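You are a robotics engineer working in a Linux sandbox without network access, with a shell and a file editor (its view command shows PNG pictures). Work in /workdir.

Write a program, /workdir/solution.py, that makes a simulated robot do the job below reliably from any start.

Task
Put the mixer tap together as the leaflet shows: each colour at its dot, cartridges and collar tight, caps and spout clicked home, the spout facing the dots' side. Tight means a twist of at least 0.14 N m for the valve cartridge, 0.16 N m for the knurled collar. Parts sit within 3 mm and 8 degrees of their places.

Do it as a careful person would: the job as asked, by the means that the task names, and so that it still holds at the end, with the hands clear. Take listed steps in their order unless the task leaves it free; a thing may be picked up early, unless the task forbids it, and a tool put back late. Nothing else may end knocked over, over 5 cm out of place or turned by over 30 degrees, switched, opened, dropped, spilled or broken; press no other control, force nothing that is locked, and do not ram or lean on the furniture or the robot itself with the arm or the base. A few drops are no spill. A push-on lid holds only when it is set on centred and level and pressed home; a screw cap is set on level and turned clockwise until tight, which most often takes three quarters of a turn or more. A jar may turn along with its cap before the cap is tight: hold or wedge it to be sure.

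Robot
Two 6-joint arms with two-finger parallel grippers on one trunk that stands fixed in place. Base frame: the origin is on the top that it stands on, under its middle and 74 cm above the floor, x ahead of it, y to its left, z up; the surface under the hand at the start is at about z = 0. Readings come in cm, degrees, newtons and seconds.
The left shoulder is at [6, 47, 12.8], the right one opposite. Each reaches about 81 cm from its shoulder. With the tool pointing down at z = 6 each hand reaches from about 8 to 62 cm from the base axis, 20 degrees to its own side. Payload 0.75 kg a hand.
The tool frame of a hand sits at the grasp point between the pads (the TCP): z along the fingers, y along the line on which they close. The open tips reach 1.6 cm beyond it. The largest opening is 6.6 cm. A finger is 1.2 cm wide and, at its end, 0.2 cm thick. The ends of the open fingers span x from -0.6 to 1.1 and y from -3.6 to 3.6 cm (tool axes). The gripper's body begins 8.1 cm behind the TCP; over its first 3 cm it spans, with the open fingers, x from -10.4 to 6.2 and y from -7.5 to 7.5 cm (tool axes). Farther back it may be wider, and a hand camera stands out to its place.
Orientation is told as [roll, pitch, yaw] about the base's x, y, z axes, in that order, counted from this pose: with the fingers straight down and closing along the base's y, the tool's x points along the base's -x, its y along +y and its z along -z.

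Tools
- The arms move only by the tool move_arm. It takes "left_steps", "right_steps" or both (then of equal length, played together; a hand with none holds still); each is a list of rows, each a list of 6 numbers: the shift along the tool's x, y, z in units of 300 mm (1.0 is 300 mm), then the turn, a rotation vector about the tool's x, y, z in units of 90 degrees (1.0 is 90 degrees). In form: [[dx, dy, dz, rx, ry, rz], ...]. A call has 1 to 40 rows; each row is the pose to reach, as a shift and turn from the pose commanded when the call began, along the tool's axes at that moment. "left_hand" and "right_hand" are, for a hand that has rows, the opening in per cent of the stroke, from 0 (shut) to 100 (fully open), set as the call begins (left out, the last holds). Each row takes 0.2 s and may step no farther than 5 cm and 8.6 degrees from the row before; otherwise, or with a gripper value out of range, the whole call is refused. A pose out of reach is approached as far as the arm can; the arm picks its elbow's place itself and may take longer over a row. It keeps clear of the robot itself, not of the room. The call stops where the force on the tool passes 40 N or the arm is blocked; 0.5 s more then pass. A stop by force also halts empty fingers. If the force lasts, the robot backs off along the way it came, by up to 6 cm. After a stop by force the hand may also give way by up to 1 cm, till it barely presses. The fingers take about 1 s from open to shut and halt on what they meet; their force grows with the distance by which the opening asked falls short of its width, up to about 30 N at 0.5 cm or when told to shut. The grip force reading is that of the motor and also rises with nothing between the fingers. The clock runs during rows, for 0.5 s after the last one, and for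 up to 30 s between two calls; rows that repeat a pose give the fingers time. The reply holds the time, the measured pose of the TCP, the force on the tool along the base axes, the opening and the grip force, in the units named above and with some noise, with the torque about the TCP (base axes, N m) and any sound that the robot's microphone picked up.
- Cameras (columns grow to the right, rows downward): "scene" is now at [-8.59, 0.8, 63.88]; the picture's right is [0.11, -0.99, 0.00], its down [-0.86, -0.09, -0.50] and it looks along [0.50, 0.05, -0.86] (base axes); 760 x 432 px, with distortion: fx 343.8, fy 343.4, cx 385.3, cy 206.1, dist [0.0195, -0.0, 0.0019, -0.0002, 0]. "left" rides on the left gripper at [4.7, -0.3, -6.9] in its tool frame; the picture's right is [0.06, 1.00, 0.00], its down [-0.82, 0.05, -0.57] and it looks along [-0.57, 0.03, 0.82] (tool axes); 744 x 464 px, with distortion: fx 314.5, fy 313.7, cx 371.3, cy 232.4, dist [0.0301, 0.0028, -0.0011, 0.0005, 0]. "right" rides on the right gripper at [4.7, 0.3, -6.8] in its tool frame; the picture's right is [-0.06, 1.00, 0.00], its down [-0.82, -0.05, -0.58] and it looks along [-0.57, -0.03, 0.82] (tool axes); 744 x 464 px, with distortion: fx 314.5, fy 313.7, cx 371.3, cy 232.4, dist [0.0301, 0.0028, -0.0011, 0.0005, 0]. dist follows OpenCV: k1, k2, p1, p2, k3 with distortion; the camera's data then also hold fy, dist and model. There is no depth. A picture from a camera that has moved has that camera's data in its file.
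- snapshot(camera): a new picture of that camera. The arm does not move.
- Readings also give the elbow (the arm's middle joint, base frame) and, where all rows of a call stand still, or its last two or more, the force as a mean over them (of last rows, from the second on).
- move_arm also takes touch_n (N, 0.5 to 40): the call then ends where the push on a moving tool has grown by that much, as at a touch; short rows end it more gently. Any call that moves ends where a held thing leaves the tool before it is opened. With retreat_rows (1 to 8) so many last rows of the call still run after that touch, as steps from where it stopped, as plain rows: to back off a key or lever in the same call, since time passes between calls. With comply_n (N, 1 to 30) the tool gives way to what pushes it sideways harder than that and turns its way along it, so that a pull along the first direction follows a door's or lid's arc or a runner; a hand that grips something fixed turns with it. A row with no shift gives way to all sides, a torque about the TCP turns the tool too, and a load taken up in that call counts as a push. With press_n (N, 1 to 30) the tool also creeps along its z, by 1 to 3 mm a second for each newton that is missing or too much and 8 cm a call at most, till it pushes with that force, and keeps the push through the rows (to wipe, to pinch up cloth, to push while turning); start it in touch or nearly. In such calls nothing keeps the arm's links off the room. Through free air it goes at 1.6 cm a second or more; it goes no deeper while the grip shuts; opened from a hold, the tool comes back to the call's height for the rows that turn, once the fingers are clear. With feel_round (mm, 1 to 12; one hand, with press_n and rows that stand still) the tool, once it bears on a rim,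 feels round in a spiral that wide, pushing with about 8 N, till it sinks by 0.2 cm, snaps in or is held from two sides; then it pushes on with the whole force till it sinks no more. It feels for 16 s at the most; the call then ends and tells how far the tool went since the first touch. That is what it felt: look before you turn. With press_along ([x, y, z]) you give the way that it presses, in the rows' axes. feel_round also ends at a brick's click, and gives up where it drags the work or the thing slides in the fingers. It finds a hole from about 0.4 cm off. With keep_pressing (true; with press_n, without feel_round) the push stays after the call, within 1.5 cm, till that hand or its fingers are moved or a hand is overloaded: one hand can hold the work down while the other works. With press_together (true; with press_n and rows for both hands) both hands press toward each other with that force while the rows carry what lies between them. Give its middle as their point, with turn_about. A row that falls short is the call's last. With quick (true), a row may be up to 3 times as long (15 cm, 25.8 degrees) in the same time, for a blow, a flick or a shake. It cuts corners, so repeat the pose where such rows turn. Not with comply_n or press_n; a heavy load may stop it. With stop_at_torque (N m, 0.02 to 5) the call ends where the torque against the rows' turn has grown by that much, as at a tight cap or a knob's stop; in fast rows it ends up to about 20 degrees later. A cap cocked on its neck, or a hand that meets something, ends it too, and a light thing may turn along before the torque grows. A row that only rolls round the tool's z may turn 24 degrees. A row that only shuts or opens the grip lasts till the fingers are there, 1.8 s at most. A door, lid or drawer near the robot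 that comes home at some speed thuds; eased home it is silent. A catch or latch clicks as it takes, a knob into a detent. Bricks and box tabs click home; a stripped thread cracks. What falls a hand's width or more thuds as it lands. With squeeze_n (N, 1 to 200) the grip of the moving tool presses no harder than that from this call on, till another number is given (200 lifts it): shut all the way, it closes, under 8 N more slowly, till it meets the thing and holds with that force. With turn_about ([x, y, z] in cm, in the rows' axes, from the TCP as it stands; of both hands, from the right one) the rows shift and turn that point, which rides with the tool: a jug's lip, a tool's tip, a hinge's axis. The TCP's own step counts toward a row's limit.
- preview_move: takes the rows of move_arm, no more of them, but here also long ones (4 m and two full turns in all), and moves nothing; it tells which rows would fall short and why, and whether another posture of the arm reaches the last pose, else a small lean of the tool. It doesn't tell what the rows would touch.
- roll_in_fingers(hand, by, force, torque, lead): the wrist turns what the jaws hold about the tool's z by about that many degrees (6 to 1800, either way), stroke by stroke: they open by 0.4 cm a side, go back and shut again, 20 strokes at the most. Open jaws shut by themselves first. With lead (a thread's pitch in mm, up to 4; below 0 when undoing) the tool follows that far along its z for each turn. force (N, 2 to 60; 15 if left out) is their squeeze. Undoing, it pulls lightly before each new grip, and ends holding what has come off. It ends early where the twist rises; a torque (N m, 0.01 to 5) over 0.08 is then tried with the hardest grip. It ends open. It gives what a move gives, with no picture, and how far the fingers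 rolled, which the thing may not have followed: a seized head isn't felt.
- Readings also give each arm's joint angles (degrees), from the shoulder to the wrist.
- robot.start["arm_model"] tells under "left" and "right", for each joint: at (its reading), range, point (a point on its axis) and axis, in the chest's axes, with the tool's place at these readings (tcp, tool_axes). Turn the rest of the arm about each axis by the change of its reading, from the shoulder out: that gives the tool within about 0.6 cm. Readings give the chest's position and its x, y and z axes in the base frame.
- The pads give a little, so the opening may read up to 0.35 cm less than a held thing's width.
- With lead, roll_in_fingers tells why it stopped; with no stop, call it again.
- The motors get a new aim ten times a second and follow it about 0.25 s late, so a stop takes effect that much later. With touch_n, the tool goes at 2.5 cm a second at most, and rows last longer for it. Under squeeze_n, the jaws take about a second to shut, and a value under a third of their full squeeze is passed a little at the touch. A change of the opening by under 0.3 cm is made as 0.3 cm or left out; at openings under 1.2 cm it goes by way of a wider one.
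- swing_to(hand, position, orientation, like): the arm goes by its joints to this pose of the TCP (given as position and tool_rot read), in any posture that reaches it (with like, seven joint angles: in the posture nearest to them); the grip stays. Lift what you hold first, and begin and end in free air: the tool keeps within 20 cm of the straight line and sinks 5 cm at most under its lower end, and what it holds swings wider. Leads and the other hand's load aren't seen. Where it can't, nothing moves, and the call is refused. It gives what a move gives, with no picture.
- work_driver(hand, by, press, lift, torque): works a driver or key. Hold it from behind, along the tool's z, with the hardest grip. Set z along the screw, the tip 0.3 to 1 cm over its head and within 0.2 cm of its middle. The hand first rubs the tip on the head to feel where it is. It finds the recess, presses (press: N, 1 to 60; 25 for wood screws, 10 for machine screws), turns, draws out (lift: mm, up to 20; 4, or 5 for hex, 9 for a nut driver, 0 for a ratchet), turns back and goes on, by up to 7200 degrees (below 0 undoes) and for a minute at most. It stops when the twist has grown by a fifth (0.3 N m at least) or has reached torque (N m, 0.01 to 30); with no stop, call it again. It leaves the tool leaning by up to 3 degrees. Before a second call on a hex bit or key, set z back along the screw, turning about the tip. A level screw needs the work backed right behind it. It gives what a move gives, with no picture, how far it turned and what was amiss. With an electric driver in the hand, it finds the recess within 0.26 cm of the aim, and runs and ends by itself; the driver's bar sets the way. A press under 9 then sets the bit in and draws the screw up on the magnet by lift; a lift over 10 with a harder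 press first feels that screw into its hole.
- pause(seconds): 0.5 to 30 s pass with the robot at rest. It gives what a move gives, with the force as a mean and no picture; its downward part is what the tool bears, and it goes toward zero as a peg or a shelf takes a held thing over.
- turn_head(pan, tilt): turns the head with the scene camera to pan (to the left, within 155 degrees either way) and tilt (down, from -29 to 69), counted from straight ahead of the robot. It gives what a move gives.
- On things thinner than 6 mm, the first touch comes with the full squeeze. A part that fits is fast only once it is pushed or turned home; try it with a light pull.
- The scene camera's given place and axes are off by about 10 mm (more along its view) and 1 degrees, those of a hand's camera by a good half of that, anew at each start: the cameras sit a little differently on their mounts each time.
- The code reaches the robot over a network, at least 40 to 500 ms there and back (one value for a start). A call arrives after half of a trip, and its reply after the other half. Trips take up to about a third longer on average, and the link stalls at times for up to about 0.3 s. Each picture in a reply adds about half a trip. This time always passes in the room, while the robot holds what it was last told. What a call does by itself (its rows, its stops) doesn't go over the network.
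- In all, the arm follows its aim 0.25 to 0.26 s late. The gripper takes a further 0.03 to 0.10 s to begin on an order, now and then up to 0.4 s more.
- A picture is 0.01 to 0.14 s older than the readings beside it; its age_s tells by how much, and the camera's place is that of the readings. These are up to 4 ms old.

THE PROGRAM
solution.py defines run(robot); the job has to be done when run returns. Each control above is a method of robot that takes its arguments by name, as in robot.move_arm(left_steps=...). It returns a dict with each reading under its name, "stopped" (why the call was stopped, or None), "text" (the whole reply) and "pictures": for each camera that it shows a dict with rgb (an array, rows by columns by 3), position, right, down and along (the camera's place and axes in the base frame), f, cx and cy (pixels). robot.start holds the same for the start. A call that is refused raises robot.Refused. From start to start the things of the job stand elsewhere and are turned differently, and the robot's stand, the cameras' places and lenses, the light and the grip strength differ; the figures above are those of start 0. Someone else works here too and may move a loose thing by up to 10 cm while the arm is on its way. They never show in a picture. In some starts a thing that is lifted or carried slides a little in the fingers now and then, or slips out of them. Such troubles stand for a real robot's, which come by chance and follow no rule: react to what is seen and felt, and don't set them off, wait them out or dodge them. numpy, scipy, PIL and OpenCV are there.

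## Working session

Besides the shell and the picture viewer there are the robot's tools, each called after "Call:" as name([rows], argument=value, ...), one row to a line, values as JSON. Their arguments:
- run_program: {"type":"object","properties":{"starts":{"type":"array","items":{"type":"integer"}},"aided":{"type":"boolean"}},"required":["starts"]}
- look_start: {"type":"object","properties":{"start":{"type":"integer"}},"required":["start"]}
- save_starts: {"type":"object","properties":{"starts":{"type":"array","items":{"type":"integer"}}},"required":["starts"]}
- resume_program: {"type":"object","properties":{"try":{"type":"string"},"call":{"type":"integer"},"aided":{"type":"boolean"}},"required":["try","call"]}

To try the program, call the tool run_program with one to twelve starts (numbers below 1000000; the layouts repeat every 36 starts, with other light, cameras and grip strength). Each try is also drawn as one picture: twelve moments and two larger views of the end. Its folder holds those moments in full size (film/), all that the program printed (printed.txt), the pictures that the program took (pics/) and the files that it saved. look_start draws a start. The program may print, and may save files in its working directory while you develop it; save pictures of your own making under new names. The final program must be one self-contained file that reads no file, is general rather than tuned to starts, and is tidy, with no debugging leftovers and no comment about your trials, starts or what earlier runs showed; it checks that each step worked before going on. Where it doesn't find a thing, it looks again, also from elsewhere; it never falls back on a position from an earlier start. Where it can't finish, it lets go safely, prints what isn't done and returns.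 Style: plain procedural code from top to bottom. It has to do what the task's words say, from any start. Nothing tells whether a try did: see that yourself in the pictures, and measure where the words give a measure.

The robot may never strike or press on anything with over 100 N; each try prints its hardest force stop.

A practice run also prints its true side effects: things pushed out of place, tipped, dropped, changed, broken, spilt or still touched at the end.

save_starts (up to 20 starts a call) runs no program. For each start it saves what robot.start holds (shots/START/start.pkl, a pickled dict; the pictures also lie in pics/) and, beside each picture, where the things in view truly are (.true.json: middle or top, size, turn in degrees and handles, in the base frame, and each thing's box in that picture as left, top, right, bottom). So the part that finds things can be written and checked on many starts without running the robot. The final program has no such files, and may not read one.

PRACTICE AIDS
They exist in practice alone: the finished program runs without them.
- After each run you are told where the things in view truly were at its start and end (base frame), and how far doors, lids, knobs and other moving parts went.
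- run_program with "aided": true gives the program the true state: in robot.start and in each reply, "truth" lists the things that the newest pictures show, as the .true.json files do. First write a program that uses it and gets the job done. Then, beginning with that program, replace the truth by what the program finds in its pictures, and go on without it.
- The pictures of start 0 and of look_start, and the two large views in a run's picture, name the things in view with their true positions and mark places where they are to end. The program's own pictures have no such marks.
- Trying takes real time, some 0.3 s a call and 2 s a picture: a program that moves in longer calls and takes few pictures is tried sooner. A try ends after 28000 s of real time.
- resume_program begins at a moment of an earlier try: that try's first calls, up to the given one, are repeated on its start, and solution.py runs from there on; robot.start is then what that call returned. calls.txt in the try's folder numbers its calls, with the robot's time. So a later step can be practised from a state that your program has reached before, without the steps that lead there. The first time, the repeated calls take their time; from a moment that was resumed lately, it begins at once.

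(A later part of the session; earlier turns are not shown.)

```bash
cd /workdir; ls; cat src/a_base.py
```

```text
ba.py
exp
fing.py
fing2.py
geo.py
kin.py
lm.py
meas.py
mkcal.py
pics
runs
shots
show_ba.py
showlog.py
solution.py
src
start0
t1.py
t2.py
t3.py
tmp
tools_mont.py
import cv2
import numpy as np
from scipy.optimize import least_squares
from scipy.spatial.transform import Rotation

# ---------------------------------------------------------------- arm geometry (cm, degrees)

SIDE = {'left': -1, 'right': 1}
UPPER_ARM, FOREARM, HAND_LENGTH, ELBOW_BEND = 30.585, 30.0, 19.97, 11.23
JOINT_LOW = np.array([-170, -100, 24, -170, 12, -171])
JOINT_HIGH = np.array([170, 67, 168, 170, 122, 171])
FULL_OPENING = 6.6
DOWN = np.diag([-1.0, 1.0, -1.0])
UP = np.array([0.0, 0.0, 1.0])
ARM = {}


def turn(axis, degrees):
    """Rotation matrices about the x, y or z axis (0, 1, 2)."""
    angle = np.radians(degrees)
    i, j = (axis + 1) % 3, (axis + 2) % 3
    R = np.zeros(np.shape(angle) + (3, 3))
    R[..., axis, axis] = 1
    R[..., i, i] = R[..., j, j] = np.cos(angle)
    R[..., j, i] = np.sin(angle)
    R[..., i, j] = -np.sin(angle)
    return R


def frame(R=np.eye(3), p=(0, 0, 0)):
    T = np.zeros(np.broadcast_shapes(np.shape(R)[:-2], np.shape(p)[:-1]) + (4, 4))
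    T[..., :3, :3], T[..., :3, 3], T[..., 3, 3] = R, p, 1
    return T


def twist(v):
    """The frame given by a shift and a rotation vector."""
    return frame(Rotation.from_rotvec(v[3:6], degrees=True).as_matrix(), v[:3])


def rotvec(R):
    return Rotation.from_matrix(R[..., :3, :3]).as_rotvec(degrees=True)


def carry(T, points):
    return points @ np.swapaxes(T[..., :3, :3], -1, -2) + T[..., None, :3, 3]


def shifted(T, shift):
    return frame(p=shift) @ T


def length(v):
    return np.linalg.norm(v, axis=-1)


def wrap(degrees, period=360):
    return (degrees + period / 2) % period - period / 2


def tip_frame(p, heading, pitch=0.0):
    """Fingertips at p, closing level and across the heading; a negative pitch leans them along it."""
    return frame(turn(2, heading) @ turn(1, pitch) @ DOWN, p)


def shoulder(hand):
    return np.array([6.0, -47.0 * SIDE[hand], 12.8])


def forward(hand, q):
    """Tool frame and elbow for the joint angles q."""
    s = SIDE[hand]
    plane = turn(2, s * q[..., 0])
    fore = plane @ turn(1, q[..., 1] + q[..., 2])
    R = fore @ turn(2, s * q[..., 3]) @ turn(1, q[..., 4]) @ turn(2, s * q[..., 5])
    elbow = shoulder(hand) + UPPER_ARM * (plane @ turn(1, q[..., 1] + ELBOW_BEND))[..., 2]
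    return frame(R, elbow + FOREARM * fore[..., 2] + HAND_LENGTH * R[..., 2]), elbow


def inverse(hand, T):
    """Joint angles for tool frames, elbow up; what lies beyond reach gets a stretched elbow."""
    s = SIDE[hand]
    wrist = T[..., :3, 3] - HAND_LENGTH * T[..., :3, 2] - shoulder(hand)
    heading = np.degrees(np.arctan2(wrist[..., 1], wrist[..., 0]))
    bend = np.arccos(np.clip((length(wrist) ** 2 - UPPER_ARM ** 2 - FOREARM ** 2) / (2 * UPPER_ARM * FOREARM), -1, 1))
    lean = np.degrees(np.arctan2(length(wrist[..., :2]), wrist[..., 2])
                      - np.arctan2(FOREARM * np.sin(bend), UPPER_ARM + FOREARM * np.cos(bend)))
    bend = np.degrees(bend)
    M = np.swapaxes(turn(2, heading) @ turn(1, lean + bend), -1, -2) @ T[..., :3, :3]
    return np.stack([s * heading, lean - ELBOW_BEND, bend + ELBOW_BEND,
                     s * np.degrees(np.arctan2(M[..., 1, 2], M[..., 0, 2])),
                     np.degrees(np.arccos(np.clip(M[..., 2, 2], -1, 1))),
                     s * np.degrees(np.arctan2(M[..., 2, 1], -M[..., 2, 0]))], -1)


def flange(hand, q):
    """Where the tool truly is for the joint readings q."""
    return ARM[hand]['base'] @ forward(hand, q + ARM[hand]['offset'])[0]


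def tips(hand, q=None):
    return flange(hand, ARM[hand]['q'] if q is None else q) @ ARM[hand]['tips']


def joints_for(hand, T):
    arm = ARM[hand]
    return inverse(hand, np.linalg.inv(arm['base']) @ T @ np.linalg.inv(arm['tips'])) - arm['offset']


def in_range(q, spare=0.0):
    return ((q > JOINT_LOW + spare) & (q < JOINT_HIGH - spare)).all(-1)


# ---------------------------------------------------------------- moving

def read_tool(hand, reply):
    R = Rotation.from_euler('xyz', reply[hand + '_tool_rot'], degrees=True).as_matrix() @ DOWN
    return frame(R, reply[hand + '_position'])


def take_readings(hand, reply):
    arm = ARM[hand]
    arm['q'] = inverse(hand, read_tool(hand, reply))
    arm['width'] = reply[hand + '_gripper_width']


def follow(robot, hand, path, learn=True, **options):
    """Run through joint angles, one a row. Each command leads its joint by the joint's sag and friction."""
    arm = ARM[hand]
    at, way, lead, poses = arm['q'].copy(), np.zeros(6), arm['command'] - arm['q'], [forward(hand, arm['command'])[0]]
    command = arm['command']
    for q in path:
        moves = np.abs(q - at) > 0.03
        way = np.where(moves, np.sign(q - at), way)
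        at = np.where(moves, q, at)
        lead = np.where(way != 0, arm['sag'] + way * arm['friction'], lead)
        step = at + lead - command
        goal = forward(hand, command + step)[0]
        rows = int(max(length(goal[:3, 3] - poses[-1][:3, 3]) / 4.4, length(rotvec(goal @ np.linalg.inv(poses[-1]))) / 7.8)) + 1
        poses += [forward(hand, command + step * (k + 1) / rows)[0] for k in range(rows)]
        command = command + step
    for first in range(0, len(poses) - 1, 40):
        steps = np.linalg.inv(poses[first]) @ np.array(poses[first + 1:first + 41])
        reply = robot.move_arm(**{hand + '_steps': np.c_[steps[:, :3, 3] / 30, rotvec(steps) / 90].tolist()}, **options)
        take_readings(hand, reply)
        if reply['stopped'] or 'out of reach' in reply['text']:
            print('STOP', reply['text'])
            arm['command'] = arm['q'].copy()
            return reply
    arm['command'] = command
    if learn:
        error = np.clip(command - arm['q'] - lead, -0.7, 0.7) * (way != 0)
        arm['sag'] += 0.75 * error
        arm['friction'] = np.clip(arm['friction'] + 0.15 * error * way, 0.03, 1.3)
    return reply


def straight(hand, start, goal, step):
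    """Joint angles along the straight way between two fingertip frames."""
    move = np.r_[goal[:3, 3] - start[:3, 3], rotvec(goal @ np.linalg.inv(start))]
    share = np.linspace(0, 1, int(max(length(move[:3]) / step, length(move[3:]) / 7)) + 2)[1:, None]
    R = Rotation.from_rotvec(share * move[3:], degrees=True).as_matrix() @ start[:3, :3]
    return list(joints_for(hand, frame(R, start[:3, 3] + share * move[:3])))


def slide(robot, hand, goal, step=0.6, **options):
    path = straight(hand, tips(hand), goal, step)
    return follow(robot, hand, path + path[-1:], **options)


def settle(robot, hand, goal, within=0.04):
    """Correct until the fingertips rest over the goal."""
    for _ in range(5):
        error = tips(hand)[:3, 3] - goal[:3, 3]
        if length(error[:2]) < within and abs(error[2]) < 2.5 * within:
            break
        follow(robot, hand, [joints_for(hand, goal)] * 2)
```

```bash
cd /workdir; cat exp/cal0.py exp/x.py exp/m9.py; cat showlog.py tools_mont.py; ls runs
```

```text
CAL={'left': {'base': [[0.9999844872522126, -0.005081843961670218, 0.002280376477389418, 0.00957565684008621], [0.005072654214388704, 0.9999790626160298, 0.004017774108572293, 0.21058521925912999], [-0.0023007464333645177, -0.004006144220507457, 0.9999893286302277, 0.05118891526301539], [0.0, 0.0, 0.0, 1.0]], 'offset': [-0.6555136212525534, -0.36996668199685956, 0.01850766250282287, 2.557461796062016, -0.22896047721894466, -1.2524886754411208e-05], 'mount': [[0.02257129913054867, -0.8132174974070786, -0.581522001618621, 4.82009906585256], [0.9997443519023905, 0.01913350396249275, 0.012047400773072035, 0.5700686675552262], [0.0013293964153088963, -0.5816452621117836, 0.8134414679422767, -7.083724382384059], [0.0, 0.0, 0.0, 1.0]], 'tips': [[0.9992903891274237, -0.03766583981782896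, -5.204209721519248e-05, 0.378498789101601], [0.03766581973872607, 0.9992903319672748, -0.0003441803939493929, -0.08670283177264522], [6.496900818937796e-05, 0.00034197595154718605, 0.9999999394157365, 1.675649496651448], [0.0, 0.0, 0.0, 1.0]]}, 'right': {'base': [[0.9999998243081226, -0.00026807909300021756, 0.0005286939793210456, 0.04582372529068213], [0.0002668608480722792, 0.9999973125319048, 0.0023029794301345965, 0.0856834419279906], [-0.0005293099391096727, -0.002302837937796125, 0.9999972083803137, 0.08645461943550181], [0.0, 0.0, 0.0, 1.0]], 'offset': [0.031312880637286954, -0.15285615135140732, 0.036368961369932604, -0.11032848748456604, -0.17747591259612497, 4.680443589988696e-06], 'mount': [[-0.0710950096695473, -0.8193739497033753, -0.568833745612528, 3.8416038395060568], [0.997469027840866, -0.058983662345709155, -0.039704736171948515, 0.5740197329909016], [-0.0010188710829144303, -0.5702168518412783, 0.8214935810935697, -5.004074462868896], [0.0, 0.0, 0.0, 1.0]], 'tips': [[0.9998446802162803, -0.017584562529628124, 0.0011826258265739084, 0.42159339828705067], [0.017584411358328673, 0.9998453727474019, 0.00013810426992853168, -0.025333289725777086], [-0.0011848714635616605, -0.00011728704058573652, 0.9999992911614313, 1.6496650889926423], [0.0, 0.0, 0.0, 1.0]]}}
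import pickle
np.set_printoptions(precision=2,suppress=True,linewidth=200)
LOG=[]
def init(robot,swing=True):
    for h in SIDE:
        ARM[h]={k:np.array(v) for k,v in CAL[h].items()}
        ARM[h].update(sag=np.array([0,-.7,-.3,0,-.1,0.]),friction=np.array([.2,.55,.42,.2,.25,.2]))
        r=robot.start if h+'_position' in robot.start else robot.pause(seconds=.5)
        take_readings(h,r); ARM[h]['command']=ARM[h]['q'].copy()
    ARM['truth']=robot.start.get('truth')
def swing(robot,h,T):
    q=joints_for(h,T); F=forward(h,q)[0]
    r=robot.swing_to(hand=h,position=F[:3,3].tolist(),orientation=Rotation.from_matrix(F[:3,:3]@DOWN).as_euler('xyz',degrees=True).tolist())
    take_readings(h,r); ARM[h]['command']=q
def jmove(robot,h,T,**kw):
    a=ARM[h]['q']; b=joints_for(h,T); assert in_range(b),b
    n=int(max(length(T[:3,3]-tips(h)[:3,3])/3,np.abs(b-a).max()/7))+2
    return follow(robot,h,list(np.linspace(a,b,n)[1:])+[b],**kw)
def snap(robot,c,tag):
    r=robot.snapshot(camera=c); p=r['pictures'][c]
    LOG.append(dict(cam=c,tag=tag,pic=p,truth=r.get('truth'),Tcam=None if c=='scene' else flange(c,ARM[c]['q'])@ARM[c]['mount'],tips=None if c=='scene' else tips(c),width=None if c=='scene' else ARM[c]['width']))
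    if r.get('truth'): ARM['truth']=r['truth']
    return r
def tru(i): 
    t=ARM['truth']; return [(x['name'],x['centre'],x['yaw'],x['tilt']) for x in t if x['name']==i]
def save(): pickle.dump(LOG,open('log.pkl','wb'))
def rep(tag,h,r,goal=None):
    T=tips(h); print(tag,T[:3,3],'' if goal is None else 'err %s rot %s'%(T[:3,3]-goal[:3,3],rotvec(T@np.linalg.inv(goal))),'w',ARM[h]['width'],'F',r and r.get(h+'_ft_force'),r and r.get(h+'_wrist_torque'),'grip',r and r.get(h+'_grip_force'),r and [l for l in r['text'].split('\n') if 'sound' in l or 'click' in l or 'microphone' in l] or '')
def jaw(robot,h,w,rows=5,**kw):
    r=robot.move_arm(**{h+'_steps':[[0]*6]*rows,h+'_hand':float(np.clip(w/6.6*100,0,100))},**kw); take_readings(h,r); return r
def jac(h,q):
    A=forward(h,q)[0]@ARM[h]['tips']; B=forward(h,q+np.eye(6)*1e-3)[0]@ARM[h]['tips']
    return np.c_[(B[:,:3,3]-A[:3,3])/100,np.radians(rotvec(B@np.linalg.inv(A)))].T/np.radians(1e-3)
def pick(robot,h,T,opening,squeeze,tag,up=4):
    jmove(robot,h,shifted(T,[0,0,12-T[2,3]]),**{h+'_hand':min(100,opening/6.6*100)})
    slide(robot,h,shifted(T,[0,0,up]),1.5); snap(robot,h,tag+' hover')
    G=shifted(T,[0,0,1.2]); r=slide(robot,h,G); rep(tag+' pre',h,r,G); settle(robot,h,G); rep(tag+' settled',h,r,G)
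    r=slide(robot,h,T,.3); rep(tag+' down',h,r,T); settle(robot,h,T); rep(tag+' settled',h,r,T)
    r=jaw(robot,h,0,8,squeeze_n=squeeze); rep(tag+' shut',h,r,T); snap(robot,h,tag+' shut'); ARM[h]['T']=tips(h)
    r=slide(robot,h,shifted(T,[0,0,12-T[2,3]]),1.5); rep(tag+' up',h,r); snap(robot,h,tag+' up')
def lying(c,yaw):
    a=turn(2,yaw)[:,0]; return frame(turn(2,yaw)@turn(1,90),np.array([c[0],c[1],1.35])-2.9*a)
def place_frame(X,P,heading):
    T=frame(p=P)@np.linalg.inv(X); y=T[:3,1]; a=np.degrees(np.arctan2(y[1],y[0]))-90
    return frame(turn(2,heading-a),P)@np.linalg.inv(X)
def odd(r): return [l for l in r['text'].split('\n') if not l.startswith(('left','right','time','chest','head','stops'))]
def put(robot,h,tag,src,gz,head,op,sq,dst,head2,top,z0,z1,name,pitch=0,fmax=7,rel=True):
    pick(robot,h,tip_frame([src[0],src[1],gz],head,pitch),op,sq,tag); gz=ARM[h]['T'][2,3]
    at=lambda z:tip_frame([dst[0],dst[1],z+gz],head2,pitch)
    slide(robot,h,shifted(tips(h),[0,0,3]),1.5); jmove(robot,h,at(top+2.5)); snap(robot,h,tag+' over')
    r=slide(robot,h,at(top+.4)); settle(robot,h,at(top+.4)); snap(robot,h,tag+' pre'); print(tru(name))
    if z0<top+.3: r=slide(robot,h,at(z0),.3,learn=False); rep(tag+' z0',h,r,at(z0))
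    for z in np.arange(z0-.2,z1-.01,-.2):
        r=follow(robot,h,[joints_for(h,at(z))]*2,learn=False); rep(tag+' z%.1f'%z,h,r,at(z)); print(odd(r)) if odd(r) else 0
        if r[h+'_ft_force'][2]>fmax: break
    snap(robot,h,tag+' in'); print(tru(name))
    if rel:
        r=jaw(robot,h,op); rep('open',h,r); print(odd(r)); slide(robot,h,shifted(tips(h),[0,0,15-tips(h)[2,3]]),1.5); snap(robot,h,tag+' done'); print(tru(name))
def roll(robot,h,deg,**kw):
    n=int(abs(deg)/20)+1
    r=robot.move_arm(**{h+'_steps':[[0,0,0,0,0,deg*(k+1)/n/90] for k in range(n)]},**kw); take_readings(h,r)
    ARM[h]['command'][5]+=SIDE[h]*deg
    if r['stopped']: print(odd(r)); ARM[h]['command']=ARM[h]['q'].copy()
    return r
def sp(): return [(t['centre'],t['yaw'],t['tilt'],t['foot_top_z']) for t in ARM['truth'] if 'tap' in t['name']]
def run(robot):
    init(robot); h='left'
    for a in SIDE: ARM[a]['tips']=ARM[a]['tips']@frame(p=[0,0,-.07])
    at=lambda z,a:tip_frame([34.45,3.1,z],a)@frame(p=[.38,0,0])
    jaw(robot,h,5.4); jmove(robot,h,at(13,-40)); slide(robot,h,at(9,-40)); settle(robot,h,at(9,-40))
    for k in range(5):
        slide(robot,h,at(6.9,-40),.3); settle(robot,h,at(6.9,-40))
        r=jaw(robot,h,0,1,squeeze_n=20); w=ARM[h]['width']
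        for j in range(4):
            r=roll(robot,h,25); snap(robot,h,'r'); print(k,w,tips(h)[:3,3],r['left_wrist_torque'],(ARM[h]['command']-ARM[h]['q'])[5].round(2),tru('knurled collar')[0][1:],odd(r))
        big=abs(r['left_wrist_torque'][2])>.25
        jaw(robot,h,5.2,1); roll(robot,h,-100)
        if big: break
    slide(robot,h,at(15,-40),1.5); snap(robot,h,'done'); swing(robot,h,tip_frame([32,14,17],-80,-25)); h='right'
    S=frame(turn(2,-90)@turn(1,3),[45,-19.0,0.05]); T=tip_frame(carry(S,np.array([[4.3,0,14.5]]))[0],90,-35)@frame(p=[0,0,.4])
    swing(robot,h,T@frame(p=[0,0,-8])); jaw(robot,h,3.4); snap(robot,h,'spout'); print(sp())
    A=T@frame(p=[0,0,-2]); slide(robot,h,A,1); settle(robot,h,A); slide(robot,h,T,.3); settle(robot,h,T); snap(robot,h,'at')
    r=jaw(robot,h,0,1,squeeze_n=200); rep('shut',h,r,T); snap(robot,h,'shut'); print(sp()); X=np.linalg.inv(tips(h))@S
    r=slide(robot,h,shifted(T,[0,0,4]),.4,learn=False); rep('up',h,r); snap(robot,h,'up'); print(sp())
    G=lambda z:frame(turn(2,-120),[34.5,3.04,z])@np.linalg.inv(X)
    r=slide(robot,h,shifted(T,[0,0,10]),1); jmove(robot,h,frame(turn(2,-120),[39,-6,10])@np.linalg.inv(X))
    jmove(robot,h,G(10)); snap(robot,h,'over'); print(sp())
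    slide(robot,h,G(8.5)); settle(robot,h,G(8.5)); snap(robot,h,'pre'); snap(robot,'left','pre'); snap(robot,'scene','pre'); print(sp(),X.tolist(),ARM[h]['q'])
    save()
import pickle,sys,cv2
from tools_mont import mont
L=pickle.load(open(sys.argv[1]+'/log.pkl','rb')); sel=eval(sys.argv[2]) if len(sys.argv)>2 else range(len(L))
ims=[]
for k in sel:
    l=L[k]; im=l['pic']['rgb'][:,:,::-1].copy()
    if len(sys.argv)>3: c=eval(sys.argv[3]); im=im[c[1]:c[3],c[0]:c[2]].copy()
    cv2.putText(im,'%d %s %s'%(k,l['cam'],l['tag']),(4,im.shape[0]-8),0,.5,(0,255,255)); ims.append(im)
cols=int(sys.argv[4]) if len(sys.argv)>4 else 3
mont(ims,cols,'tmp/m.png',min(2,1800/cols/ims[0].shape[1]))
import sys, cv2, numpy as np
def mont(files, cols, out, scale=1.0, crop=None):
    ims=[]
    for f in files:
        im=cv2.imread(f) if isinstance(f,str) else f
        if crop: im=im[crop[1]:crop[3],crop[0]:crop[2]]
        im=cv2.resize(im,None,fx=scale,fy=scale,interpolation=cv2.INTER_CUBIC if scale>1 else cv2.INTER_AREA)
        ims.append(im)
    h=max(i.shape[0] for i in ims); w=max(i.shape[1] for i in ims)
    rows=(len(ims)+cols-1)//cols
    M=np.zeros((rows*h,cols*w,3),np.uint8)
    for k,i in enumerate(ims):
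        M[(k//cols)*h:(k//cols)*h+i.shape[0],(k%cols)*w:(k%cols)*w+i.shape[1]]=i
    cv2.imwrite(out,M)
002_start1
003_start0
004_start0
005_start0
006_start0
006_start1
006_start7
007_start0
008_start0
008_start4
009_start0
010_start0
011_start0
012_start0
013_start0
014_start0
015_start0
016_start0
017_start0
018_start0
019_start0
020_start0
```

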